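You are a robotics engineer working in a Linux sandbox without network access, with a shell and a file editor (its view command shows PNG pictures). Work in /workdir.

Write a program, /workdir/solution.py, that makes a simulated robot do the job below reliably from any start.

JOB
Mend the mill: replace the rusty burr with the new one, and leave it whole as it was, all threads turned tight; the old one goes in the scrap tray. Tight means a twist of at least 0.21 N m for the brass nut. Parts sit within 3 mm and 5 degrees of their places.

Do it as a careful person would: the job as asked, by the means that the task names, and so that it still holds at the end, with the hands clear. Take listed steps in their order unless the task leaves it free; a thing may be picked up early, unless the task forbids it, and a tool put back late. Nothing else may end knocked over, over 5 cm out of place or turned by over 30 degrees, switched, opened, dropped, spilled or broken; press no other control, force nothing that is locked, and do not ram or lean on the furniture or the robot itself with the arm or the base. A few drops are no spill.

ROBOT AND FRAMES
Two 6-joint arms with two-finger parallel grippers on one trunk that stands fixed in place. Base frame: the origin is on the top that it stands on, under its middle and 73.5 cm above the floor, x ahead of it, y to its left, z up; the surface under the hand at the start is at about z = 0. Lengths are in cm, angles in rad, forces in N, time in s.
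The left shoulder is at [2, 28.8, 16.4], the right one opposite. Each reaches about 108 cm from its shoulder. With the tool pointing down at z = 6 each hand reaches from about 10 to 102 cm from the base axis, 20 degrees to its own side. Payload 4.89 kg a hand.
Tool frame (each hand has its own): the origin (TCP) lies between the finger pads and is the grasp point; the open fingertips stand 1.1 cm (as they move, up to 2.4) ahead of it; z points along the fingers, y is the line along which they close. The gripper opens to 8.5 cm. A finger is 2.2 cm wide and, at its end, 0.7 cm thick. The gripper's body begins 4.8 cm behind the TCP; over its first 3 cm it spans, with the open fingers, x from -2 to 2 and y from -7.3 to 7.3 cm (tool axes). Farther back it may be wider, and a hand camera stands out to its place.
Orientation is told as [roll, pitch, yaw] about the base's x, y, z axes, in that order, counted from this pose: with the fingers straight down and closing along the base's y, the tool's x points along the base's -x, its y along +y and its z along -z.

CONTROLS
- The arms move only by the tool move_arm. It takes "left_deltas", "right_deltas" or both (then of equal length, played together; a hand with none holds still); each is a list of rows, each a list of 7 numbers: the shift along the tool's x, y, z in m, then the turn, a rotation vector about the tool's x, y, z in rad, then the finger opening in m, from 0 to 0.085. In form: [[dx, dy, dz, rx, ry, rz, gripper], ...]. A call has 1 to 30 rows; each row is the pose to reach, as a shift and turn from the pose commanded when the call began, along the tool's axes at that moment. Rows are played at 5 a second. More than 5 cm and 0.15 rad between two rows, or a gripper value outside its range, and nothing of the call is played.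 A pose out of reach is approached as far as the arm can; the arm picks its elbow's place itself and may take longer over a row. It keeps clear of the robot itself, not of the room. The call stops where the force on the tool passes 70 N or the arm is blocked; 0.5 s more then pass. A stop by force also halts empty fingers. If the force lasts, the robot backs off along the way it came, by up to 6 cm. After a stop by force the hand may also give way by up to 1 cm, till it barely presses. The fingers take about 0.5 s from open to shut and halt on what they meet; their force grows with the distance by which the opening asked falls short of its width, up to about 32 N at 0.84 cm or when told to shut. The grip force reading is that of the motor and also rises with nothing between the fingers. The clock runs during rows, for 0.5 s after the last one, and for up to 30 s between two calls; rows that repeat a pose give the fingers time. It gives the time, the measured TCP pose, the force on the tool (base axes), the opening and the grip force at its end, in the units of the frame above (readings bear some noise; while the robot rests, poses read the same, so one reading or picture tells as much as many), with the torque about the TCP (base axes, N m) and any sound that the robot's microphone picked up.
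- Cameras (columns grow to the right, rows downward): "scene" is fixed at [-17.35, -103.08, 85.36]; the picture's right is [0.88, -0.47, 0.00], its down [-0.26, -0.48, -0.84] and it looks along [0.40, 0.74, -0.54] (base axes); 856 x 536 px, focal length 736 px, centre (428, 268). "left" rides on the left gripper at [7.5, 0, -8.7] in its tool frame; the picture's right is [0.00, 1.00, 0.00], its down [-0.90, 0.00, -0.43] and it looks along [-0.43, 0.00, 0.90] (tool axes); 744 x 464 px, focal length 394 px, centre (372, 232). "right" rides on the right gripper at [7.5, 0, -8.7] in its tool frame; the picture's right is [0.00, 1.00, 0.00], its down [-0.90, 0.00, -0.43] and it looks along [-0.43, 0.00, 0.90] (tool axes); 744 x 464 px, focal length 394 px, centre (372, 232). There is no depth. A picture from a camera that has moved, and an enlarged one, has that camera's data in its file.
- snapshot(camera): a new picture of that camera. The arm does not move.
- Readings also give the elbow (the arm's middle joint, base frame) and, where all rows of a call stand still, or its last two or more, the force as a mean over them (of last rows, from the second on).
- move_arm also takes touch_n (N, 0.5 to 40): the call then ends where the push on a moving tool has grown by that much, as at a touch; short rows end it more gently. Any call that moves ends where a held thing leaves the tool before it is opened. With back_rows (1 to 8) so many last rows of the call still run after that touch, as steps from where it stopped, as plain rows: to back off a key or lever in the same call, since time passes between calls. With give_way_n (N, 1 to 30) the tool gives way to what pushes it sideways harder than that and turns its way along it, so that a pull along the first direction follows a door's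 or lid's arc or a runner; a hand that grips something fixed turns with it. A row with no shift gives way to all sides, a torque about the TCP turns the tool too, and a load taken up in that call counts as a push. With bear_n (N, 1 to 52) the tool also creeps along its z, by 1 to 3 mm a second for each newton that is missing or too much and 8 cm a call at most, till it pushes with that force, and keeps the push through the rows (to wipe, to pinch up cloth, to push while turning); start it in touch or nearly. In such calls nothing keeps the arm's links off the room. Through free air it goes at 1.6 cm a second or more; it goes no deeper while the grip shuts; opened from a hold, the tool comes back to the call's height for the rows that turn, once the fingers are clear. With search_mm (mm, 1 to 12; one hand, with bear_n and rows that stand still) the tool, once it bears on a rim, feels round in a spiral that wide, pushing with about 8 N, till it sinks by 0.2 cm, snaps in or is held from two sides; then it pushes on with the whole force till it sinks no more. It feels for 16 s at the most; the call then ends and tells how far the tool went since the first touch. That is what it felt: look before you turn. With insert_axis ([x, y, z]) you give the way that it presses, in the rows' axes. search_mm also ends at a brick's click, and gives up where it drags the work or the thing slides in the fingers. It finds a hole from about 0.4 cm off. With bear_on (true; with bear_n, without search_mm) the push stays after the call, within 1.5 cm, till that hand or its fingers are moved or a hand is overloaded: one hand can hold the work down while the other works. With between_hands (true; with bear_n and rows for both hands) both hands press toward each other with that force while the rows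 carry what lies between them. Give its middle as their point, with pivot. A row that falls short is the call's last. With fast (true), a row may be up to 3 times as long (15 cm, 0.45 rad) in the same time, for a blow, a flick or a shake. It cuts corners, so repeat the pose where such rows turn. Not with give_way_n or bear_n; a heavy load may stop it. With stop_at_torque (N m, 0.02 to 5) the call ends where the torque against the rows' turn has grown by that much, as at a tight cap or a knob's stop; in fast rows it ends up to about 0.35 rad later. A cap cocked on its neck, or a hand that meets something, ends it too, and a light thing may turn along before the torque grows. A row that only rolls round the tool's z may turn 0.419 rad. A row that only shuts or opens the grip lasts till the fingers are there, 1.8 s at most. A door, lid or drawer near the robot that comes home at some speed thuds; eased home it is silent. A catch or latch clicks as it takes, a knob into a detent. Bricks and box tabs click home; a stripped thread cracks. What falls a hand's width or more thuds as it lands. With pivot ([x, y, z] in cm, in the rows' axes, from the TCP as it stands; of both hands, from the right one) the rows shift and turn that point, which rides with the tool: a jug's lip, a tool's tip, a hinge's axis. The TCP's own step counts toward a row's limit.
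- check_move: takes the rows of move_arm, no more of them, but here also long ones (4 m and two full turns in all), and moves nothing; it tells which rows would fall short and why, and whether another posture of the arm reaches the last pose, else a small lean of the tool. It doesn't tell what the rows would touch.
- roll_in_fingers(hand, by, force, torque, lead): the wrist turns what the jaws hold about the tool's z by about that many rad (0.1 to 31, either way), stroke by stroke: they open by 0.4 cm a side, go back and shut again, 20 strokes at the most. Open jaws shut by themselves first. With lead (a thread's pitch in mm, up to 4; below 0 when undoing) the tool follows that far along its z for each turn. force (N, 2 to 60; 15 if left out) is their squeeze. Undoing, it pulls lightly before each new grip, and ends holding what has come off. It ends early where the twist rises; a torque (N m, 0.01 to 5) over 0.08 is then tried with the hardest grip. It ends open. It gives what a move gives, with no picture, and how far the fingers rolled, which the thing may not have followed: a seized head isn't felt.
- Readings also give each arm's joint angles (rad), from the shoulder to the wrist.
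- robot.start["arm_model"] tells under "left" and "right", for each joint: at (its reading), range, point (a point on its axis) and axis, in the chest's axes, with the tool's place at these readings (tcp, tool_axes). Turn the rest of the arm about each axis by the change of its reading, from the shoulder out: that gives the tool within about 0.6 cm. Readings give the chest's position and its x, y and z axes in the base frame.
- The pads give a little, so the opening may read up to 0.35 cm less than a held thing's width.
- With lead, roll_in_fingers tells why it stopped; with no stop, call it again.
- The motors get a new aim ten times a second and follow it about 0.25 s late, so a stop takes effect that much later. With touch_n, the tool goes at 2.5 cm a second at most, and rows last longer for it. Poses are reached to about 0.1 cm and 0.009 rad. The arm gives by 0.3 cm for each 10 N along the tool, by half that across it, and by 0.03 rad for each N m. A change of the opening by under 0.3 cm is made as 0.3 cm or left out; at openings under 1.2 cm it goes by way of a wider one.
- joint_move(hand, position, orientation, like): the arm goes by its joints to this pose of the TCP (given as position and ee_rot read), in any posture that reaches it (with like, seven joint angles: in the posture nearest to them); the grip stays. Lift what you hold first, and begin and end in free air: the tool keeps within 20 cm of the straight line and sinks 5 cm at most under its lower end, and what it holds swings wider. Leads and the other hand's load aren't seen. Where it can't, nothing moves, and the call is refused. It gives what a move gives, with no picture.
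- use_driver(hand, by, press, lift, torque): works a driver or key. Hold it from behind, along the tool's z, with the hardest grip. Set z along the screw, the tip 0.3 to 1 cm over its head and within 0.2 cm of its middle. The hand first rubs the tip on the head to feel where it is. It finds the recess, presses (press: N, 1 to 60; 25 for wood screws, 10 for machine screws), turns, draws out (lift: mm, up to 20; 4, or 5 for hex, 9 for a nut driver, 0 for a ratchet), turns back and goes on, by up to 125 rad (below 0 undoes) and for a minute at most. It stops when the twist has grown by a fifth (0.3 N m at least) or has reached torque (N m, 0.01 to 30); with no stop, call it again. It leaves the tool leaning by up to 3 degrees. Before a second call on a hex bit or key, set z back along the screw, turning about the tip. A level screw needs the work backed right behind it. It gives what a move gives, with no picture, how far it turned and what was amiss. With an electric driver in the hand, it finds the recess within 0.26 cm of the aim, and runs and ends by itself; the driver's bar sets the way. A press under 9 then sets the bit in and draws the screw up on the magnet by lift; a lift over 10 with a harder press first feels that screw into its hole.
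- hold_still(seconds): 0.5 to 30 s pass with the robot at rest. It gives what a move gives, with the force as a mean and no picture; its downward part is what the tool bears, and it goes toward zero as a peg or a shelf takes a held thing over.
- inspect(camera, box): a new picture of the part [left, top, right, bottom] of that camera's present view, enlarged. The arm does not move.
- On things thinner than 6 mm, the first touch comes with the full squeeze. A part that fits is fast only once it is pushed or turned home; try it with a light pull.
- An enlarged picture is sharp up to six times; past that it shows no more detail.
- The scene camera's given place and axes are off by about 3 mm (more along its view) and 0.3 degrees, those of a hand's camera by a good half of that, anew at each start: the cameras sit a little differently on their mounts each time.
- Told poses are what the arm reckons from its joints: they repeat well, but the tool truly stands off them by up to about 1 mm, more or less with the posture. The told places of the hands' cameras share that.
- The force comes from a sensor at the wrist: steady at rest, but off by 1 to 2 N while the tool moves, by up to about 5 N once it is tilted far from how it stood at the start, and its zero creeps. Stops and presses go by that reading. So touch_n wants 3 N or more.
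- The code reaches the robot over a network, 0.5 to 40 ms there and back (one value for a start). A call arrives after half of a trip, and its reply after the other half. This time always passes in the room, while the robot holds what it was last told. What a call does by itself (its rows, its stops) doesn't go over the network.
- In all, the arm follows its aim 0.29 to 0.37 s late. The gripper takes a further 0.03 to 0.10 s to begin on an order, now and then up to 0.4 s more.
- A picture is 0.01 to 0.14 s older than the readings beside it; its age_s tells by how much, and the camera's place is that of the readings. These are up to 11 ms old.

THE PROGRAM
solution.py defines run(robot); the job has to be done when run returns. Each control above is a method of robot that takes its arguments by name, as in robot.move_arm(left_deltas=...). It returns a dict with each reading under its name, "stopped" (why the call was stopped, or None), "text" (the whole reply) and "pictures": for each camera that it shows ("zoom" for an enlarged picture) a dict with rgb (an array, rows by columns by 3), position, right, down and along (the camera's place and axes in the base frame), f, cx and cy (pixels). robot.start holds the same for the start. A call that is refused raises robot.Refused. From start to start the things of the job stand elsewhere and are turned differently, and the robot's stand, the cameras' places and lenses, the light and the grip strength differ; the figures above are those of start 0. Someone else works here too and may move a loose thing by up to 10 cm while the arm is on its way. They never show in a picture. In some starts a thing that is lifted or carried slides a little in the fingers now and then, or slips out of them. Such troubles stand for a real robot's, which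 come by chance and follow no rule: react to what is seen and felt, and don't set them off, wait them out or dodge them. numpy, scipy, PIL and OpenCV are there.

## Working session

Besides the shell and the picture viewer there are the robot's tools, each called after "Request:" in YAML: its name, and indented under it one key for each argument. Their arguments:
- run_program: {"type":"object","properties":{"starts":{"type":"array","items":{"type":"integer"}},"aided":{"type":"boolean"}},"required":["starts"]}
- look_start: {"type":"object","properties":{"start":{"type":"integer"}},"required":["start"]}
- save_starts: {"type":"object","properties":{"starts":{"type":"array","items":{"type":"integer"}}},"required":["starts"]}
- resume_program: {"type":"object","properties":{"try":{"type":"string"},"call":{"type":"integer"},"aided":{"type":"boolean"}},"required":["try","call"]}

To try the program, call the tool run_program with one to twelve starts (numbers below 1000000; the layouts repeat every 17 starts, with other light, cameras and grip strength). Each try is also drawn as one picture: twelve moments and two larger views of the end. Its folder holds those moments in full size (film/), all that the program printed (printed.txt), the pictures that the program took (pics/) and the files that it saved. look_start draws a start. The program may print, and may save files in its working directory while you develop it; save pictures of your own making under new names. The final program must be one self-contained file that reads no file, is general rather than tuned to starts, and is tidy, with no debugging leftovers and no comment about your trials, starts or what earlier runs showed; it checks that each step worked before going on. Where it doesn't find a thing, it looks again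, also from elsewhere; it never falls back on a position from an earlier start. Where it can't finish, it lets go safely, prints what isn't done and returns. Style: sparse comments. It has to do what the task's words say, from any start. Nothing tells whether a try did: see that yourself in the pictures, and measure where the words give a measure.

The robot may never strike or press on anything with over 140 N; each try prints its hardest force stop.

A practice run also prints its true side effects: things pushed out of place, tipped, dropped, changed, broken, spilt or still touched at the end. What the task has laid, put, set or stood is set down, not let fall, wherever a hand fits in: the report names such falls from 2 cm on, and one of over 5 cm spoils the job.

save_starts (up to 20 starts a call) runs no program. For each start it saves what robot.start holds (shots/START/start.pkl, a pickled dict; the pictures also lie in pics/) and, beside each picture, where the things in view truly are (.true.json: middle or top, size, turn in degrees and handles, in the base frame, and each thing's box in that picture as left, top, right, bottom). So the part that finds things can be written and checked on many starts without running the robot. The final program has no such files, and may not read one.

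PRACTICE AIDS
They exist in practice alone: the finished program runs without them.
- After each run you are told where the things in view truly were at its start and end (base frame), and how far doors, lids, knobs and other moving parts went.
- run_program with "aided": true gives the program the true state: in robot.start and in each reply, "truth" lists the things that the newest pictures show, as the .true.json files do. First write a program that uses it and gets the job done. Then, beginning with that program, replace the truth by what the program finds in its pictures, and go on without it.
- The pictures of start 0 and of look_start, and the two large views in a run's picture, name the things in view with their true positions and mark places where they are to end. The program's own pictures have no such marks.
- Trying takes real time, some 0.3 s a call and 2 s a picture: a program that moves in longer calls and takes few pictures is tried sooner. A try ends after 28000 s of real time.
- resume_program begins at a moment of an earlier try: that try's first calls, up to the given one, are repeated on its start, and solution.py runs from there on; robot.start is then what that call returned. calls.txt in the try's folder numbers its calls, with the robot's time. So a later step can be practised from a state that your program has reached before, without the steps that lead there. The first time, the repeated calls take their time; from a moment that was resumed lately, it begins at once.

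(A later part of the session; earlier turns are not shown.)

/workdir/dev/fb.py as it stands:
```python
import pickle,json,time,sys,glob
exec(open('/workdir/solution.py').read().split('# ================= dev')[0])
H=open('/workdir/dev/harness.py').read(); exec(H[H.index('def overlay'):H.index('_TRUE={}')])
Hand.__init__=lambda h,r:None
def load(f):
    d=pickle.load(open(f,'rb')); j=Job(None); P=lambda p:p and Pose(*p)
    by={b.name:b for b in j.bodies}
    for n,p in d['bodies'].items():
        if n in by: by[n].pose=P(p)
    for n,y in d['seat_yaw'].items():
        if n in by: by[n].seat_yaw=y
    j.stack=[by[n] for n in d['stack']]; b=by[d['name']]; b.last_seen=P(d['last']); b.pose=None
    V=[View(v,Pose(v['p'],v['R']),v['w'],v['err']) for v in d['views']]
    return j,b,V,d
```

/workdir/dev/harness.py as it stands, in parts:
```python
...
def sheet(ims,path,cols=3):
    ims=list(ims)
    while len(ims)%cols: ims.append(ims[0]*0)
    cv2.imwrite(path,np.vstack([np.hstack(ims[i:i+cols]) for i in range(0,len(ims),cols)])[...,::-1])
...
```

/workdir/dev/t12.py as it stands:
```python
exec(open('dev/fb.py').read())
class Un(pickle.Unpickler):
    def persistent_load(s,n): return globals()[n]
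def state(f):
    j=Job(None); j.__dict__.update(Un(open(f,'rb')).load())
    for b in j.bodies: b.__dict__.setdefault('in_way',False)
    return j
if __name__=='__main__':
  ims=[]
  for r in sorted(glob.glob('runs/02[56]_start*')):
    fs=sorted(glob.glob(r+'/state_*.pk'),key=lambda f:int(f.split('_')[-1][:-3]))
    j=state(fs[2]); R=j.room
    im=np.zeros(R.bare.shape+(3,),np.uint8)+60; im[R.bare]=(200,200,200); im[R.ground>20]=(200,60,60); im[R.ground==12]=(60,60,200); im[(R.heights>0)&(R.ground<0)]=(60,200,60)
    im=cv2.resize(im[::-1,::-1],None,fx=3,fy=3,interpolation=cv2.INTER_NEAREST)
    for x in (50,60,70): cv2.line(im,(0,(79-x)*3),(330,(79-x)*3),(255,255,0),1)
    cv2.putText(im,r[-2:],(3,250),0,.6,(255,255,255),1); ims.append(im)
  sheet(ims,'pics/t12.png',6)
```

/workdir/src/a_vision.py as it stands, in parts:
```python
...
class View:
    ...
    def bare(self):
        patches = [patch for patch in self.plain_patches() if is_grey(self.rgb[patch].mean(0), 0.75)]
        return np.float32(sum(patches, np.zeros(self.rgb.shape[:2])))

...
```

Request:
run_program:
  starts: [104,105,106,107,108,109,110,111,112,113,114,115]
  aided: false

```text
start 104: the program ran to its end; ended at 757 s after 465 calls; force stops 0; side effects: none; picture: runs/040_start104/film.png
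truly, at the start (base frame, cm): mill base middle [26.5, 6.7, 10.3], turned -91.0 degrees; new burr middle [44.4, -12.2, 4.9], turned 110.0 degrees; mill hopper middle [26.5, 6.7, 12.2], turned -91.0 degrees; mill crank middle [26.4, 1.9, 18.9], turned -91.0 degrees; spacer middle [26.5, 6.7, 18.8], turned -91.0 degrees; brass nut middle [26.5, 6.7, 20.1], turned -91.0 degrees; rusty burr middle [26.5, 6.7, 13.4], turned -91.0 degrees; mill scrap top [46.6, -33.0, 0.4], turned -105.0 degrees; leaflet middle [68.5, 2.4, 13.3], turned -92.0 degrees
truly, at the end (base frame, cm): mill base middle [26.5, 6.7, 10.3], turned -91.0 degrees; new burr middle [26.5, 6.8, 13.4], turned 88.0 degrees; mill hopper middle [26.5, 6.7, 12.2], turned -91.0 degrees; mill crank middle [26.4, 2.0, 18.9], turned -92.0 degrees; spacer middle [26.6, 6.7, 18.8], turned -120.0 degrees; brass nut middle [26.5, 6.7, 20.1], turned -155.0 degrees; rusty burr middle [46.6, -33.0, 5.3], turned -151.0 degrees; mill scrap top [46.6, -33.0, 0.4], turned -105.0 degrees

start 105: the program ran to its end; ended at 753 s after 458 calls; force stops 0; side effects: none; picture: runs/040_start105/film.png
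truly, at the start (base frame, cm): mill base middle [38.5, 16.4, 10.3], turned -66.0 degrees; new burr middle [23.2, -0.8, 4.9], turned -173.0 degrees; mill hopper middle [38.5, 16.4, 12.2], turned -66.0 degrees; mill crank middle [40.5, 12.0, 18.9], turned -66.0 degrees; spacer middle [38.5, 16.4, 18.8], turned -66.0 degrees; brass nut middle [38.5, 16.4, 20.1], turned -66.0 degrees; rusty burr middle [38.5, 16.4, 13.4], turned -66.0 degrees; mill scrap top [42.6, -13.2, 0.4], turned -89.0 degrees; leaflet middle [65.8, 8.1, 13.3], turned -92.0 degrees; scrap tray middle [42.6, -13.2, 1.4], turned -89.0 degrees
truly, at the end (base frame, cm): mill base middle [38.5, 16.4, 10.3], turned -66.0 degrees; new burr middle [38.5, 16.4, 13.4], turned -156.0 degrees; mill hopper middle [38.5, 16.4, 12.2], turned -66.0 degrees; mill crank middle [40.4, 12.0, 18.9], turned -67.0 degrees; spacer middle [38.5, 16.4, 18.8], turned -71.0 degrees; brass nut middle [38.5, 16.4, 20.1], turned 29.0 degrees; rusty burr middle [42.7, -13.5, 5.3], turned -44.0 degrees; mill scrap top [42.6, -13.2, 0.4], turned -89.0 degrees; leaflet middle [65.8, 8.1, 13.3], turned -92.0 degrees; scrap tray middle [42.6, -13.2, 1.4], turned -89.0 degrees

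start 106: the program ran to its end; ended at 312 s after 173 calls; force stops 0; side effects: none; picture: runs/040_start106/film.png
truly, at the start (base frame, cm): mill base middle [25.6, 11.5, 10.3], turned -79.0 degrees; new burr middle [25.1, -5.5, 4.9], turned 25.0 degrees; mill hopper middle [25.6, 11.5, 12.2], turned -79.0 degrees; mill crank middle [26.5, 6.8, 18.9], turned -79.0 degrees; spacer middle [25.6, 11.5, 18.8], turned -79.0 degrees; brass nut middle [25.6, 11.5, 20.1], turned -79.0 degrees; rusty burr middle [25.6, 11.5, 13.4], turned -79.0 degrees; mill scrap top [25.9, -23.6, 0.4], turned 18.0 degrees; leaflet middle [55.7, -1.5, 13.3], turned -72.0 degrees
truly, at the end (base frame, cm): mill base middle [25.5, 11.5, 10.3], turned -79.0 degrees; new burr middle [25.1, -5.5, 4.9], turned 25.0 degrees; mill hopper middle [25.6, 11.5, 12.2], turned -79.0 degrees; mill crank middle [46.1, -33.9, 2.1], turned -169.0 degrees; spacer middle [40.1, -28.0, 0.5], turned -138.0 degrees; brass nut middle [35.9, -8.0, 0.9], turned 50.0 degrees; rusty burr middle [25.6, 11.5, 13.4], turned -79.0 degrees; mill scrap top [25.9, -23.6, 0.4], turned 18.0 degrees
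Not done (there is no room for the hopper): the new burr is not fitted; the hopper is not fitted; the crank is not fitted; the spacer is not fitted; the brass nut is not fitted; the rusty burr is not in the tray; the nut is not tightened on the new burr

start 107: the program ran to its end; ended at 749 s after 485 calls; force stops 0; side effects: none; picture: runs/040_start107/film.png
truly, at the start (base frame, cm): mill base middle [24.8, 7.6, 10.3], turned -143.0 degrees; new burr middle [46.9, 7.1, 4.9], turned 46.0 degrees; mill hopper middle [24.8, 7.6, 12.2], turned -143.0 degrees; mill crank middle [21.0, 4.7, 18.9], turned -143.0 degrees; spacer middle [24.8, 7.6, 18.8], turned -143.0 degrees; brass nut middle [24.8, 7.6, 20.1], turned -143.0 degrees; rusty burr middle [24.8, 7.6, 13.4], turned -143.0 degrees; mill scrap top [36.1, -24.2, 0.4], turned -77.0 degrees; leaflet middle [64.1, 4.8, 13.3], turned -94.0 degrees
truly, at the end (base frame, cm): mill base middle [24.8, 7.6, 10.3], turned -143.0 degrees; new burr middle [24.8, 7.6, 13.4], turned 36.0 degrees; mill hopper middle [24.7, 7.6, 12.2], turned -143.0 degrees; mill crank middle [20.9, 4.8, 18.9], turned -144.0 degrees; spacer middle [24.8, 7.6, 18.8], turned -98.0 degrees; brass nut middle [24.8, 7.6, 20.1], turned 151.0 degrees; rusty burr middle [36.1, -24.2, 5.3], turned -122.0 degrees; mill scrap top [36.1, -24.2, 0.4], turned -77.0 degrees

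start 108: the program ran to its end; ended at 651 s after 390 calls; force stops 0; side effects: none; picture: runs/040_start108/film.png
truly, at the start (base frame, cm): mill base middle [43.6, 1.7, 10.3], turned -125.0 degrees; new burr middle [24.3, -11.9, 4.9], turned -120.0 degrees; mill hopper middle [43.6, 1.7, 12.2], turned -125.0 degrees; mill crank middle [40.8, -2.2, 18.9], turned -125.0 degrees; spacer middle [43.6, 1.7, 18.8], turned -125.0 degrees; brass nut middle [43.6, 1.7, 20.1], turned -125.0 degrees; rusty burr middle [43.6, 1.7, 13.4], turned -125.0 degrees; mill scrap top [45.9, -26.6, 0.4], turned -79.0 degrees; leaflet middle [69.7, 2.4, 13.3], turned -85.0 degrees; scrap tray middle [45.9, -26.6, 1.4], turned -79.0 degrees
truly, at the end (base frame, cm): mill base middle [43.6, 1.7, 10.3], turned -125.0 degrees; new burr middle [43.6, 1.6, 13.4], turned -124.0 degrees; mill hopper middle [43.6, 1.6, 12.2], turned -125.0 degrees; mill crank middle [40.9, -2.3, 18.9], turned -125.0 degrees; spacer middle [43.7, 1.7, 18.8], turned -129.0 degrees; brass nut middle [43.6, 1.7, 20.1], turned -50.0 degrees; rusty burr middle [45.9, -26.5, 5.3], turned -124.0 degrees; mill scrap top [45.9, -26.6, 0.4], turned -79.0 degrees; scrap tray middle [45.9, -26.6, 1.4], turned -79.0 degrees; leaflet middle [69.7, 2.4, 13.3], turned -85.0 degrees

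start 109: the program ran to its end; ended at 715 s after 410 calls; force stops 0; side effects: none; picture: runs/040_start109/film.png
truly, at the start (base frame, cm): mill base middle [26.5, 14.9, 10.3], turned -90.0 degrees; new burr middle [28.3, -8.3, 4.9], turned -170.0 degrees; mill hopper middle [26.5, 14.9, 12.2], turned -90.0 degrees; mill crank middle [26.5, 10.1, 18.9], turned -91.0 degrees; spacer middle [26.5, 14.9, 18.8], turned -90.0 degrees; brass nut middle [26.5, 14.9, 20.1], turned -90.0 degrees; rusty burr middle [26.5, 14.9, 13.4], turned -90.0 degrees; mill scrap top [42.2, -23.0, 0.4], turned -62.0 degrees; leaflet middle [54.6, 16.8, 13.3], turned -84.0 degrees; scrap tray middle [42.2, -23.0, 1.4], turned -62.0 degrees
truly, at the end (base frame, cm): mill base middle [26.5, 14.9, 10.3], turned -90.0 degrees; new burr middle [26.5, 14.9, 13.4], turned 180.0 degrees; mill hopper middle [26.5, 14.9, 12.2], turned -90.0 degrees; mill crank middle [26.4, 10.1, 18.9], turned -91.0 degrees; spacer middle [26.6, 14.9, 18.8], turned -149.0 degrees; brass nut middle [26.5, 14.9, 20.1], turned -155.0 degrees; rusty burr middle [42.3, -22.9, 5.3], turned -107.0 degrees; leaflet middle [54.6, 16.8, 13.3], turned -84.0 degrees

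start 110: the program ran to its end; ended at 750 s after 463 calls; force stops 0; side effects: none; picture: runs/040_start110/film.png
truly, at the start (base frame, cm): mill base middle [32.1, 11.9, 10.3], turned -102.0 degrees; new burr middle [20.9, -10.6, 4.9], turned -37.0 degrees; mill hopper middle [32.1, 11.9, 12.2], turned -102.0 degrees; mill crank middle [31.1, 7.2, 18.9], turned -103.0 degrees; spacer middle [32.1, 11.9, 18.8], turned -102.0 degrees; brass nut middle [32.1, 11.9, 20.1], turned -102.0 degrees; rusty burr middle [32.1, 11.9, 13.4], turned -102.0 degrees; mill scrap top [35.3, -12.2, 0.4], turned 70.0 degrees; leaflet middle [61.6, -3.1, 13.3], turned -87.0 degrees
truly, at the end (base frame, cm): mill base middle [32.1, 11.9, 10.3], turned -103.0 degrees; new burr middle [32.2, 11.9, 13.4], turned -15.0 degrees; mill hopper middle [32.1, 11.9, 12.2], turned -102.0 degrees; mill crank middle [31.0, 7.2, 18.9], turned -105.0 degrees; spacer middle [32.2, 11.9, 18.8], turned -63.0 degrees; brass nut middle [32.1, 11.9, 20.1], turned 171.0 degrees; rusty burr middle [35.4, -12.1, 5.3], turned -65.0 degrees; mill scrap top [35.3, -12.2, 0.4], turned 70.0 degrees; scrap tray middle [35.3, -12.2, 1.4], turned 70.0 degrees; leaflet middle [61.6, -3.1, 13.3], turned -87.0 degrees

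start 111: the program ran to its end; ended at 652 s after 380 calls; force stops 0; side effects: none; picture: runs/040_start111/film.png
truly, at the start (base frame, cm): mill base middle [27.2, 0.5, 10.3], turned -93.0 degrees; new burr middle [34.7, -22.8, 4.9], turned -56.0 degrees; mill hopper middle [27.3, 0.5, 12.2], turned -93.0 degrees; mill crank middle [27.0, -4.3, 18.9], turned -93.0 degrees; spacer middle [27.3, 0.5, 18.8], turned -93.0 degrees; brass nut middle [27.3, 0.5, 20.1], turned -93.0 degrees; rusty burr middle [27.3, 0.5, 13.4], turned -93.0 degrees; mill scrap top [50.7, -1.3, 0.4], turned -151.0 degrees; leaflet middle [71.8, 0.5, 13.3], turned -91.0 degrees; scrap tray middle [50.7, -1.3, 1.4], turned -151.0 degrees
truly, at the end (base frame, cm): mill base middle [27.2, 0.5, 10.3], turned -93.0 degrees; new burr middle [27.2, 0.5, 13.4], turned -2.0 degrees; mill hopper middle [27.2, 0.5, 12.2], turned -93.0 degrees; mill crank middle [27.0, -4.2, 18.9], turned -94.0 degrees; spacer middle [27.3, 0.6, 18.8], turned -101.0 degrees; brass nut middle [27.2, 0.5, 20.1], turned 24.0 degrees; rusty burr middle [50.8, -1.2, 5.3], turned -106.0 degrees; mill scrap top [50.7, -1.3, 0.4], turned -151.0 degrees

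start 112: the program ran to its end; ended at 715 s after 466 calls; force stops 0; side effects: none; picture: runs/040_start112/film.png
truly, at the start (base frame, cm): mill base middle [20.5, 11.2, 10.3], turned -149.0 degrees; new burr middle [44.8, 2.0, 4.9], turned 57.0 degrees; mill hopper middle [20.5, 11.2, 12.2], turned -149.0 degrees; mill crank middle [16.4, 8.7, 18.9], turned -149.0 degrees; spacer middle [20.5, 11.2, 18.8], turned -149.0 degrees; brass nut middle [20.5, 11.2, 20.1], turned -149.0 degrees; rusty burr middle [20.5, 11.2, 13.4], turned -149.0 degrees; mill scrap top [37.8, -20.1, 0.4], turned -156.0 degrees; scrap tray middle [37.8, -20.1, 1.4], turned -156.0 degrees
truly, at the end (base frame, cm): mill base middle [20.5, 11.2, 10.3], turned -149.0 degrees; new burr middle [20.5, 11.2, 13.4], turned 122.0 degrees; mill hopper middle [20.5, 11.2, 12.2], turned -150.0 degrees; mill crank middle [16.4, 8.7, 18.9], turned -149.0 degrees; spacer middle [20.6, 11.1, 18.8], turned -153.0 degrees; brass nut middle [20.5, 11.2, 20.1], turned 168.0 degrees; rusty burr middle [37.9, -20.0, 5.3], turned 159.0 degrees; mill scrap top [37.8, -20.1, 0.4], turned -156.0 degrees

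start 113: the program ran to its end; ended at 720 s after 444 calls; force stops 0; side effects: none; picture: runs/040_start113/film.png
truly, at the start (base frame, cm): mill base middle [41.9, 12.0, 10.3], turned -133.0 degrees; new burr middle [37.9, -25.9, 4.9], turned 30.0 degrees; mill hopper middle [41.9, 12.0, 12.2], turned -133.0 degrees; mill crank middle [38.6, 8.5, 18.9], turned -134.0 degrees; spacer middle [41.9, 12.0, 18.8], turned -133.0 degrees; brass nut middle [41.9, 12.0, 20.1], turned -133.0 degrees; rusty burr middle [41.9, 12.0, 13.4], turned -133.0 degrees; mill scrap top [44.3, -9.3, 0.4], turned -61.0 degrees; scrap tray middle [44.3, -9.3, 1.4], turned -61.0 degrees
truly, at the end (base frame, cm): mill base middle [41.9, 12.0, 10.3], turned -133.0 degrees; new burr middle [42.0, 11.9, 13.4], turned 46.0 degrees; mill hopper middle [42.0, 11.9, 12.2], turned -134.0 degrees; mill crank middle [38.6, 8.5, 18.9], turned -135.0 degrees; spacer middle [42.0, 12.0, 18.8], turned -89.0 degrees; brass nut middle [41.9, 12.0, 20.1], turned -154.0 degrees; rusty burr middle [44.3, -9.3, 5.3], turned -106.0 degrees; mill scrap top [44.3, -9.3, 0.4], turned -61.0 degrees; scrap tray middle [44.3, -9.3, 1.4], turned -61.0 degrees; leaflet middle [66.9, 10.8, 13.3], turned -86.0 degrees

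start 114: the program ran to its end; ended at 1084 s after 637 calls; force stops 0; side effects: none; picture: runs/040_start114/film.png
truly, at the start (base frame, cm): mill base middle [38.3, -1.7, 10.3], turned -85.0 degrees; new burr middle [39.0, 21.0, 4.9], turned -50.0 degrees; mill hopper middle [38.4, -1.7, 12.2], turned -85.0 degrees; mill crank middle [38.8, -6.4, 18.9], turned -85.0 degrees; spacer middle [38.4, -1.7, 18.8], turned -85.0 degrees; brass nut middle [38.4, -1.7, 20.1], turned -85.0 degrees; rusty burr middle [38.4, -1.7, 13.4], turned -85.0 degrees; mill scrap top [49.8, -23.3, 0.4], turned -52.0 degrees; leaflet middle [63.8, 12.7, 13.3], turned -94.0 degrees
truly, at the end (base frame, cm): mill base middle [38.3, -1.7, 10.3], turned -85.0 degrees; new burr middle [38.3, -1.6, 13.4], turned -85.0 degrees; mill hopper middle [38.3, -1.7, 12.2], turned -85.0 degrees; mill crank middle [38.7, -6.4, 18.9], turned -86.0 degrees; spacer middle [38.4, -1.6, 18.8], turned -133.0 degrees; brass nut middle [38.4, -1.7, 20.1], turned 119.0 degrees; rusty burr middle [49.8, -23.3, 5.3], turned -97.0 degrees; mill scrap top [49.8, -23.3, 0.4], turned -52.0 degrees; scrap tray middle [49.8, -23.3, 1.4], turned -52.0 degrees

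start 115: the program ran to its end; ended at 753 s after 472 calls; force stops 0; side effects: none; picture: runs/040_start115/film.png
truly, at the start (base frame, cm): mill base middle [36.7, 14.4, 10.3], turned -25.0 degrees; new burr middle [20.6, -4.8, 4.9], turned -133.0 degrees; mill hopper middle [36.7, 14.4, 12.2], turned -25.0 degrees; mill crank middle [41.0, 12.4, 18.9], turned -25.0 degrees; spacer middle [36.7, 14.4, 18.8], turned -25.0 degrees; brass nut middle [36.7, 14.5, 20.1], turned -25.0 degrees; rusty burr middle [36.7, 14.4, 13.4], turned -25.0 degrees; mill scrap top [34.8, -7.2, 0.4], turned 180.0 degrees; leaflet middle [66.1, 3.4, 13.3], turned -84.0 degrees; scrap tray middle [34.8, -7.2, 1.4], turned 180.0 degrees
truly, at the end (base frame, cm): mill base middle [36.7, 14.4, 10.3], turned -25.0 degrees; new burr middle [36.7, 14.5, 13.4], turned -114.0 degrees; mill hopper middle [36.7, 14.5, 12.2], turned -25.0 degrees; mill crank middle [41.0, 12.5, 18.9], turned -25.0 degrees; spacer middle [36.7, 14.5, 18.8], turned -78.0 degrees; brass nut middle [36.7, 14.5, 20.1], turned -43.0 degrees; rusty burr middle [34.8, -7.2, 5.3], turned -45.0 degrees; mill scrap top [34.8, -7.2, 0.4], turned 180.0 degrees; scrap tray middle [34.8, -7.2, 1.4], turned 180.0 degrees; leaflet middle [66.1, 3.4, 13.3], turned -84.0 degrees
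```

```bash
cd /workdir; for r in runs/040_*; do echo "$r: $(grep -E '!!|CRASH|end;' $r/log.txt | cut -c1-110 | sed 's/Mishap//' | tr -s ' ' | uniq -f1 | tr '\n' '|' | cut -c1-400) $(grep twist $r/log.txt | tail -1 | cut -c6-18)"; done; cat > dev/t31.py <<'E'
__name__='x'; exec(open('dev/t12.py').read())
ims=[]
for a in sys.argv[2:]:
    r='runs/'+a
    fs=sorted(glob.glob(r+'/state_*.pk'),key=lambda f:int(f.split('_')[-1][:-3]))
    j=state(fs[7]); R=j.room
    im=np.zeros(R.bare.shape+(3,),np.uint8)+60; im[R.bare]=(200,200,200); im[R.ground>20]=(200,60,60); im[R.ground==12]=(60,60,200); im[(R.heights>0)&(R.ground<0)]=(60,200,60)
    im=cv2.resize(im[::-1,::-1],(595,460),interpolation=cv2.INTER_NEAREST)[:371+89]
    ims.append(cv2.resize(im,(480,371),interpolation=cv2.INTER_NEAREST))
    for f in sorted(glob.glob(r+'/pics/00[1-9]_right.png'))[:3]: ims.append(cv2.resize(cv2.imread(f)[...,::-1],(480,371),interpolation=cv2.INTER_AREA))
sheet(ims,sys.argv[1],4)
E
python3 dev/t31.py /tmp/a.png 040_start106 036_start89
```

```text
runs/040_start104:  239 !! pinch the spacer is not where it was| 465 end; tight True t=757 real 917 s, cpu 38 s|  twist 0.310 
runs/040_start105:  262 !! mount the crank does not go home| 458 end; tight True t=753 real 884 s, cpu 38 s|  twist 0.343 
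runs/040_start106:  140 !! lay_aside there is no room for the hopper| 168 !! work Unfinished there is no room for the hopper| 168 !! lay_aside there is no room for the hopper| 173 end; tight False t=312 real 404 s, cpu 39 s| 
runs/040_start107:  485 end; tight True t=749 real 977 s, cpu 41 s|  twist 0.285 
runs/040_start108:  390 end; tight True t=651 real 819 s, cpu 36 s|  twist 0.360 
runs/040_start109:  234 !! pinch the spacer is not where it was| 410 end; tight True t=715 real 855 s, cpu 45 s|  twist 0.360 
runs/040_start110:  252 !! lift the held thing left the tool| 463 end; tight True t=750 real 939 s, cpu 45 s|  twist 0.260 
runs/040_start111:  380 end; tight True t=652 real 793 s, cpu 33 s|  twist 0.350 
runs/040_start112:  466 end; tight True t=715 real 902 s, cpu 37 s|  twist 0.260 
runs/040_start113:  444 end; tight True t=720 real 916 s, cpu 36 s|  twist 0.415 
runs/040_start114:  262 !! travel the held thing left the tool| 300 !! set_down the brass nut is not where it was| 326 !! check_resting the brass nut is not where it was| 354 !! pinch the brass nut is not where it was| 393 !! set_down the brass nut is not where it was| 431 !! travel the held thing left the tool| 637 end; tight True t=1084 real 1178 s, cpu 123 s|  twist 0.292 
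runs/040_start115:  261 !! mount the spacer does not go home| 472 end; tight True t=753 real 905 s, cpu 39 s|  twist 0.343 
```

View /tmp/a.png

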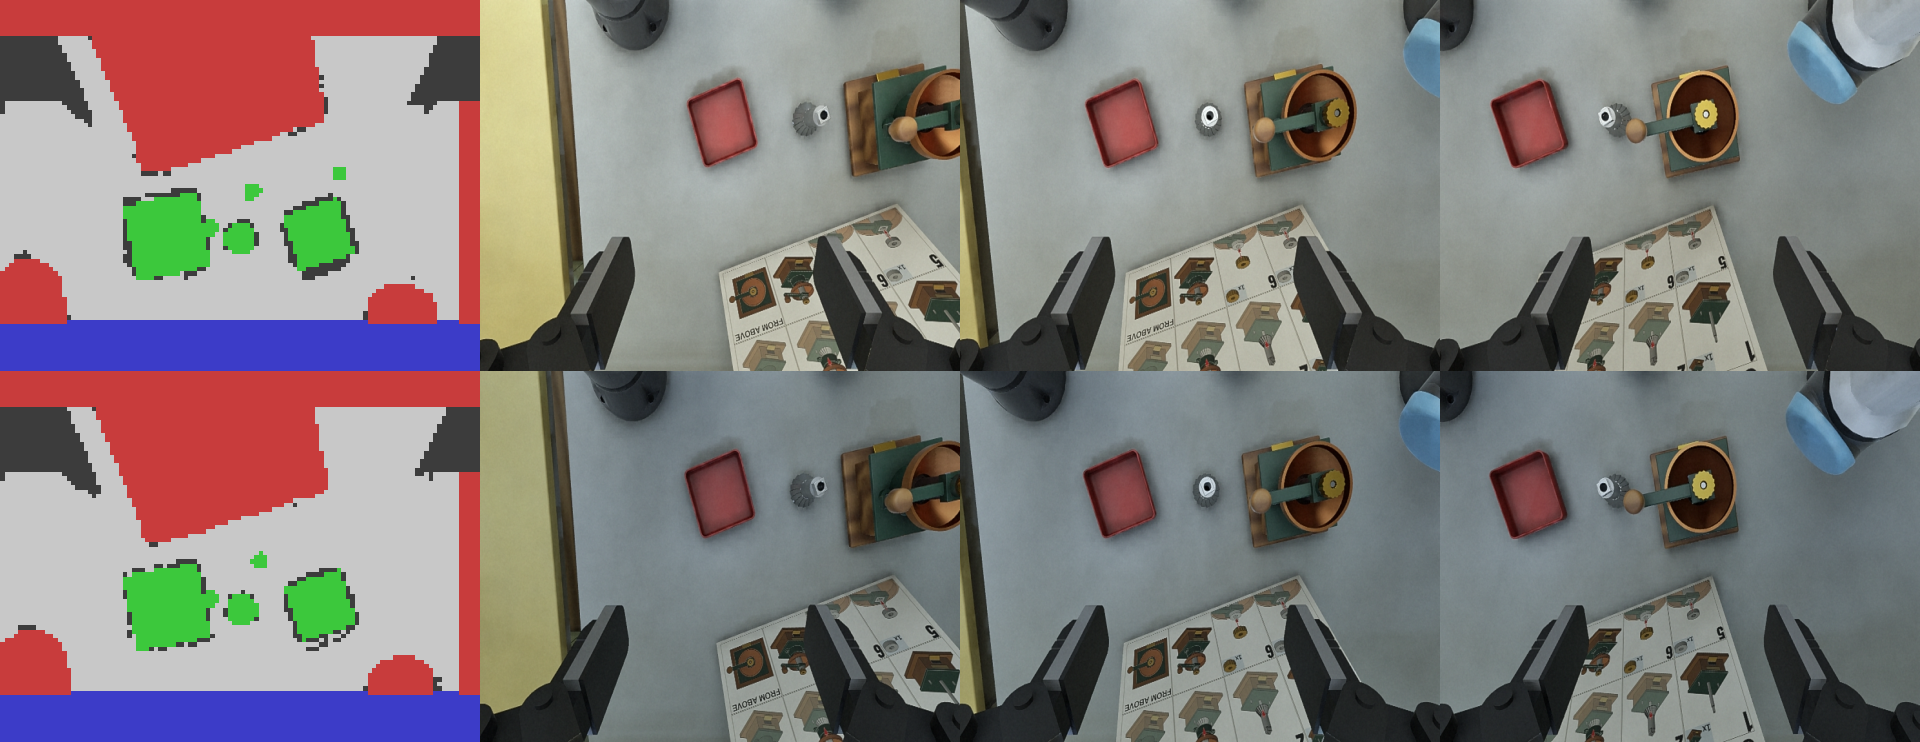

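```bash
cd /workdir; awk '$1>=212 && $1<=275' runs/040_start105/log.txt | grep -v align | cut -c1-150 | awk '/TOUCH/{n++; if(n>5) next} {print}' | head -24; echo; awk '$1>=215 && $1<=290' runs/040_start115/log.txt | grep -v align| cut -c1-150 | awk '/TOUCH/{n++; if(n>7) next} {print}' | head -34; cat dev/t20.py
```

```text
 213  crank q0.86 [15.60 11.72 0.00] y-21.2 t0.0   #38
 216  grip w 1.6 F [-0.8, 0.5, 2.3]
 218  crank q0.77 [15.37 11.78 2.77] y-21.2 t1.4 grasp [4.42 0.02 -2.70] rpy[0.7 1.2 179.8]  #39
 221  mill q0.74 [38.60 16.41 0.00] y113.9 t0.0   #40
 222  crank q0.75 [38.50 16.47 23.58] y-66.1 t0.8 grasp [4.57 0.02 -2.83] rpy[0.2 1.7 180.0]  #41
 227  stop: stopped in row 5 (right hand): TOUCH; the   [40.36, 12.27, 21.0] F [0.1, 0.2, -1.4] w 1.6
 232  stop: stopped in row 6 (right hand): TOUCH; the   [40.68, 12.41, 20.93] F [-0.2, 0.4, -1.3] w 1.6
 237  stop: stopped in row 7 (right hand): TOUCH; the   [40.09, 12.24, 20.95] F [-0.1, 0.1, -1.7] w 1.6
 245  stop: stopped in row 7 (right hand): TOUCH; the   [40.54, 12.27, 20.73] F [0.5, 0.1, -1.4] w 1.6
 248  stop: stopped in row 7 (right hand): TOUCH; the   [40.7, 12.52, 20.64] F [0.1, 0.3, -1.5] w 1.6
 262  !! mount Mishap the crank does not go home
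 262  == recover  t=428 
 264  == lay_aside crank t=433 try 2
 267  crank q0.89 [23.92 8.03 2.86] y-152.0 t4.1 grasp [4.18 0.02 -2.04] rpy[0.2 5.8 179.9]  #42
 272  crank q0.90 [24.30 8.18 0.00] y-152.4 t0.0   #43
 272  == mount crank t=444 try 2
 272  == take crank t=444 try 2
 275  crank q0.86 [24.31 8.19 0.00] y-152.5 t0.0   #44

 215  mill q0.89 [36.62 14.53 0.00] y155.3 t0.0   #40
 216  crank q0.87 [36.71 14.54 23.74] y-25.7 t1.0 grasp [-4.19 -0.02 -2.54] rpy[-1.4 2.5 0.1]  #41
 224  stop: stopped in row 9 (right hand): TOUCH; the   [40.34, 12.75, 19.65] F [-0.4, -0.1, 0.5] w 1.59
 227  mill q0.88 [36.60 14.51 0.00] y155.7 t0.0   #42
 228  crank q0.66 [36.64 14.44 16.95] y-24.0 t0.0   #43
 228  == mount spacer t=383 
 228  == take spacer t=383 
 231  spacer q0.85 [42.08 -18.03 0.03] y23.2 t0.0   #44
 234  grip w 2.84 F [0.2, -0.1, 0.9]
 236  spacer q0.87 [42.07 -17.99 3.00] y23.3 t0.3 grasp [0.06 0.01 -2.61] rpy[-0.6 -0.1 -89.9]  #45
 239  mill q0.83 [36.60 14.46 0.00] y154.6 t0.0   #46
 240  spacer q0.92 [36.54 14.49 23.65] y20.7 t0.1 grasp [0.06 0.01 -2.61] rpy[-0.5 -0.2 -90.0]  #47
 244  stop: stopped in row 6 (right hand): TOUCH; the   [36.75, 14.41, 23.04] F [-0.9, -1.7, -0.4] w 2.84
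 247  stop: stopped in row 5 (right hand): TOUCH; the   [36.74, 14.43, 23.11] F [-0.2, -0.5, 0.0] w 2.84
 250  stop: stopped in row 5 (right hand): TOUCH; the   [36.71, 14.42, 23.06] F [-0.1, -1.0, -1.0] w 2.84
 255  stop: stopped in row 6 (right hand): TOUCH; the   [36.79, 14.41, 23.13] F [-1.4, 0.1, 0.1] w 2.84
 258  stop: stopped in row 5 (right hand): TOUCH; the   [36.76, 14.49, 23.13] F [-0.4, -0.7, 0.4] w 2.84
 261  stop: stopped in row 10 (right hand): TOUCH; the  [36.66, 14.42, 21.73] F [-0.2, -1.0, -0.6] w 2.84
 261  !! mount Mishap the spacer does not go home
 261  == recover  t=429 
 263  == lay_aside spacer t=433 try 2
 266  spacer q0.91 [20.07 4.18 1.92] y15.9 t0.3 grasp [0.07 0.01 -2.62] rpy[-0.4 -0.2 -90.1]  #48
 271  spacer q0.87 [19.99 4.07 -0.00] y17.2 t0.0   #49
 271  == mount spacer t=443 try 2
 271  == take spacer t=443 try 2
 274  spacer q0.84 [20.01 4.05 -0.00] y17.6 t0.0   #50
 277  grip w 2.84 F [-0.2, -0.1, 0.5]
 279  spacer q0.87 [20.01 4.07 2.96] y17.4 t0.3 grasp [-0.00 0.02 -2.54] rpy[-0.2 0.2 -90.0]  #51
 282  mill q0.85 [36.60 14.52 0.00] y154.6 t0.0   #52
 283  spacer q0.92 [36.59 14.50 23.77] y-70.0 t0.5 grasp [-0.01 0.02 -2.53] rpy[-0.1 0.2 -90.0]  #53
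__name__='x'
exec(open('dev/t12.py').read())
j=state('runs/%s.pk'%sys.argv[1]); p=j.held; j.tries=1
Hand.reaches=lambda h,*ps:all(is_roomy(q.backed(18.5).p) for q in ps)
def sd(t):
    print('spot',t(p.shape.middle).round(1),t.R[:,2].round(2)); p.pose=t; j.held=None
    g=j.choose_grip(p); print('next',g.plain,g.pose.p.round(1),p.best_rest(g)[0],(t@g.pose).p.round(1))
j.set_down=sd
j.lay_aside(p)
others=j.around(p)
G=[g for F in p.faces for g in F.grips(p.pose)]
C=[g.cost+3*(p.pose@g.pose).tilt**2+p.best_rest(g)[0] for g in G]; n=0
for k,i in enumerate(np.argsort(C)):
    g=G[i]; w=p.pose@g.pose
    if C[i]>30: break
    own=[int(x) for x in (overlap(w(hand_bulk(g.opening,.4)),[p]),overlap(w(hand_bulk(g.width+.4,.4)),[p]),sum(overlap(w.backed(d)(hand_bulk(g.opening,.9)),[p]) for d in np.arange(1.5,13,1.5)))]
    print(k,'%.1f'%C[i],'w',g.width,'axis',w.R[:,2].round(2),'tilt %.0f'%np.degrees(w.tilt),'own',own,'others',overlap(w(hand_bulk(g.opening,.4)),others),'wrist %.2f'%wrist_turn(w),'risk %.1f'%j.room.risk(w,hand_bulk(g.opening)),'roomy',is_roomy(w.backed(18.5).p)); n+=1
    if n>14: break
```

```bash
cd /workdir; awk '$1>=255 && $1<=470' runs/040_start114/log.txt | grep -v -E "align|TOUCH|recover|== take" | cut -c1-135 | head -64
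```

```text
 255  brass nut q0.77 [19.94 -2.06 -0.00] y142.1 t0.0   #50
 258  grip w 3.13 F [-0.6, 0.1, 0.5]
 260  brass nut q0.75 [19.99 -2.01 2.89] y141.8 t0.4 grasp [0.05 0.02 -2.55] rpy[0.2 -0.0 89.7]  #51
 262  stop: stopped in row 8 (right hand): the held thing left the tool; the commanded pose is now the ['heard: thud'] [25.97, -1.87, 1
 262  !! travel Mishap the held thing left the tool
 266  == find brass nut t=441 
 284  guess [20.9 -17.1 0.8] t0 -> ok cpu 44
 284  brass nut q0.75 [20.94 -17.10 0.82] y72.4 t179.8   #52
 284  == mount brass nut t=465 try 2
 285  spare grip [1.02 -0.27 -0.84] w 3.08 tilt in part 134 world 46 rest 41.8 t90 z-0.0
 287  brass nut q0.70 [20.92 -17.15 0.82] y-175.3 t179.8   #53
 290  grip w 3.16 F [0.4, -0.1, 2.7]
 292  brass nut q0.69 [21.30 -14.09 3.71] y-95.0 t177.3 grasp [0.02 0.02 -1.42] rpy[-166.3 -41.6 -20.1]  #54
 292  == lay_aside brass nut t=485 try 2
 296  brass nut q0.68 [21.98 -7.97 4.11] y130.4 t90.3 grasp [0.03 0.01 -1.43] rpy[-166.0 -41.1 -20.0]  #55
 300  !! set_down Mishap the brass nut is not where it was
 304  == find brass nut t=509 try 2
 322  guess [22.1 -8.1 0.8] t0 -> ok cpu 60
 322  brass nut q0.84 [22.02 -7.89 1.50] y125.8 t90.0   #56
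 322  == mount brass nut t=532 try 3
 323  spare grip [1.86 0.00 0.29] w 3.08 tilt in part 104 world 18 rest 40.2 t90 z0.0
 326  brass nut q0.91 [22.01 -7.88 1.50] y125.6 t90.0   #57
 326  !! check_resting Mishap the brass nut is not where it was
 330  == find brass nut t=561 try 3
 348  guess [22.0 -8.0 0.9] t180 -> ok cpu 76
 348  brass nut q0.85 [22.03 -7.89 1.46] y148.1 t90.0   #58
 348  == mount brass nut t=584 try 4
 349  spare grip [1.75 0.00 0.12] w 3.08 tilt in part 119 world 31 rest 40.8 t90 z0.0
 351  brass nut q0.89 [22.03 -7.91 1.46] y125.6 t90.0   #59
 354  grip w 0.0 F [-0.5, -0.5, 1.3]
 354  !! pinch Mishap the brass nut is not where it was
 358  == find brass nut t=616 try 4
 376  guess [27.2 -10.7 0.8] t0 -> ok cpu 92
 376  brass nut q0.84 [27.07 -10.43 1.45] y120.3 t90.1   #60
 376  == mount brass nut t=640 try 5
 377  spare grip [1.51 -0.00 1.12] w 3.08 tilt in part 89 world 11 rest 40.0 t90 z0.0
 380  brass nut q0.76 [27.13 -10.44 1.45] y120.3 t90.1   #61
 383  grip w 3.07 F [0.1, -0.4, 0.1]
 385  brass nut q0.66 [26.68 -10.77 4.40] y120.5 t90.4 grasp [-1.05 0.01 -1.52] rpy[-26.2 -89.6 -153.9]  #62
 385  == lay_aside brass nut t=670 try 3
 389  brass nut q0.66 [20.07 -8.02 3.43] y-104.9 t90.1 grasp [-1.05 0.01 -1.52] rpy[-12.4 -89.4 -167.7]  #63
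 393  !! set_down Mishap the brass nut is not where it was
 397  == find brass nut t=692 try 5
 415  guess [19.6 -7.7 0.8] t0 -> ok cpu 107
 415  brass nut q0.83 [19.61 -7.91 1.49] y-129.2 t90.0   #64
 415  == mount brass nut t=716 try 6
 416  spare grip [1.56 0.00 2.40] w 3.08 tilt in part 60 world 30 rest 3.2 t0 z0.0
 419  brass nut q0.73 [19.60 -8.00 1.49] y-106.6 t90.0   #65
 422  grip w 3.16 F [-0.7, -0.4, 2.0]
 424  brass nut q0.76 [19.90 -6.28 4.50] y-106.6 t90.2 grasp [1.26 0.02 -2.57] rpy[0.5 -59.8 -0.5]  #66
 424  == lay_aside brass nut t=745 try 4
 425  check 7 : row 6, 7 (row 6: joint 3 at its end (1 is at the shoulder); short by 5.5 cm and 0.0 rad; another posture of the arm rea
 426  check 8 : row 6, 7, 8 (row 6: the arm would meet the other arm; short by 1.2 cm and 0.768 rad; no clear posture reaches the last 
 427  check 7 : row 6 (row 6: joint 3 at its end (1 is at the shoulder); short by 3.8 cm and 0.0 rad; another posture of the arm reache
 428  check 8 : row 6, 7, 8 (row 6: the arm would meet the other arm; short by 2.3 cm and 0.908 rad; no clear posture reaches the last 
 429  check 8 : row 6, 7, 8 (row 6: the arm would meet the other arm; short by 2.8 cm and 0.733 rad; no clear posture reaches the last 
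 431  stop: stopped in row 8 (right hand): the held thing left the tool; the commanded pose is now the  [19.94, -8.48, 9.12] F [-1.1, -
 431  !! travel Mishap the held thing left the tool
 435  == find brass nut t=756 try 6
 453  guess [19.0 -6.9 0.8] t0 -> ok cpu 118
 453  brass nut q0.85 [18.93 -7.40 1.50] y-105.6 t90.1   #67
 453  == mount brass nut t=778 try 7
 454  spare grip [1.46 -0.39 2.37] w 3.08 tilt in part 60 world 31 rest 3.2 t0 z0.0
 456  brass nut q0.75 [18.94 -7.44 1.50] y-83.7 t90.1   #68
```

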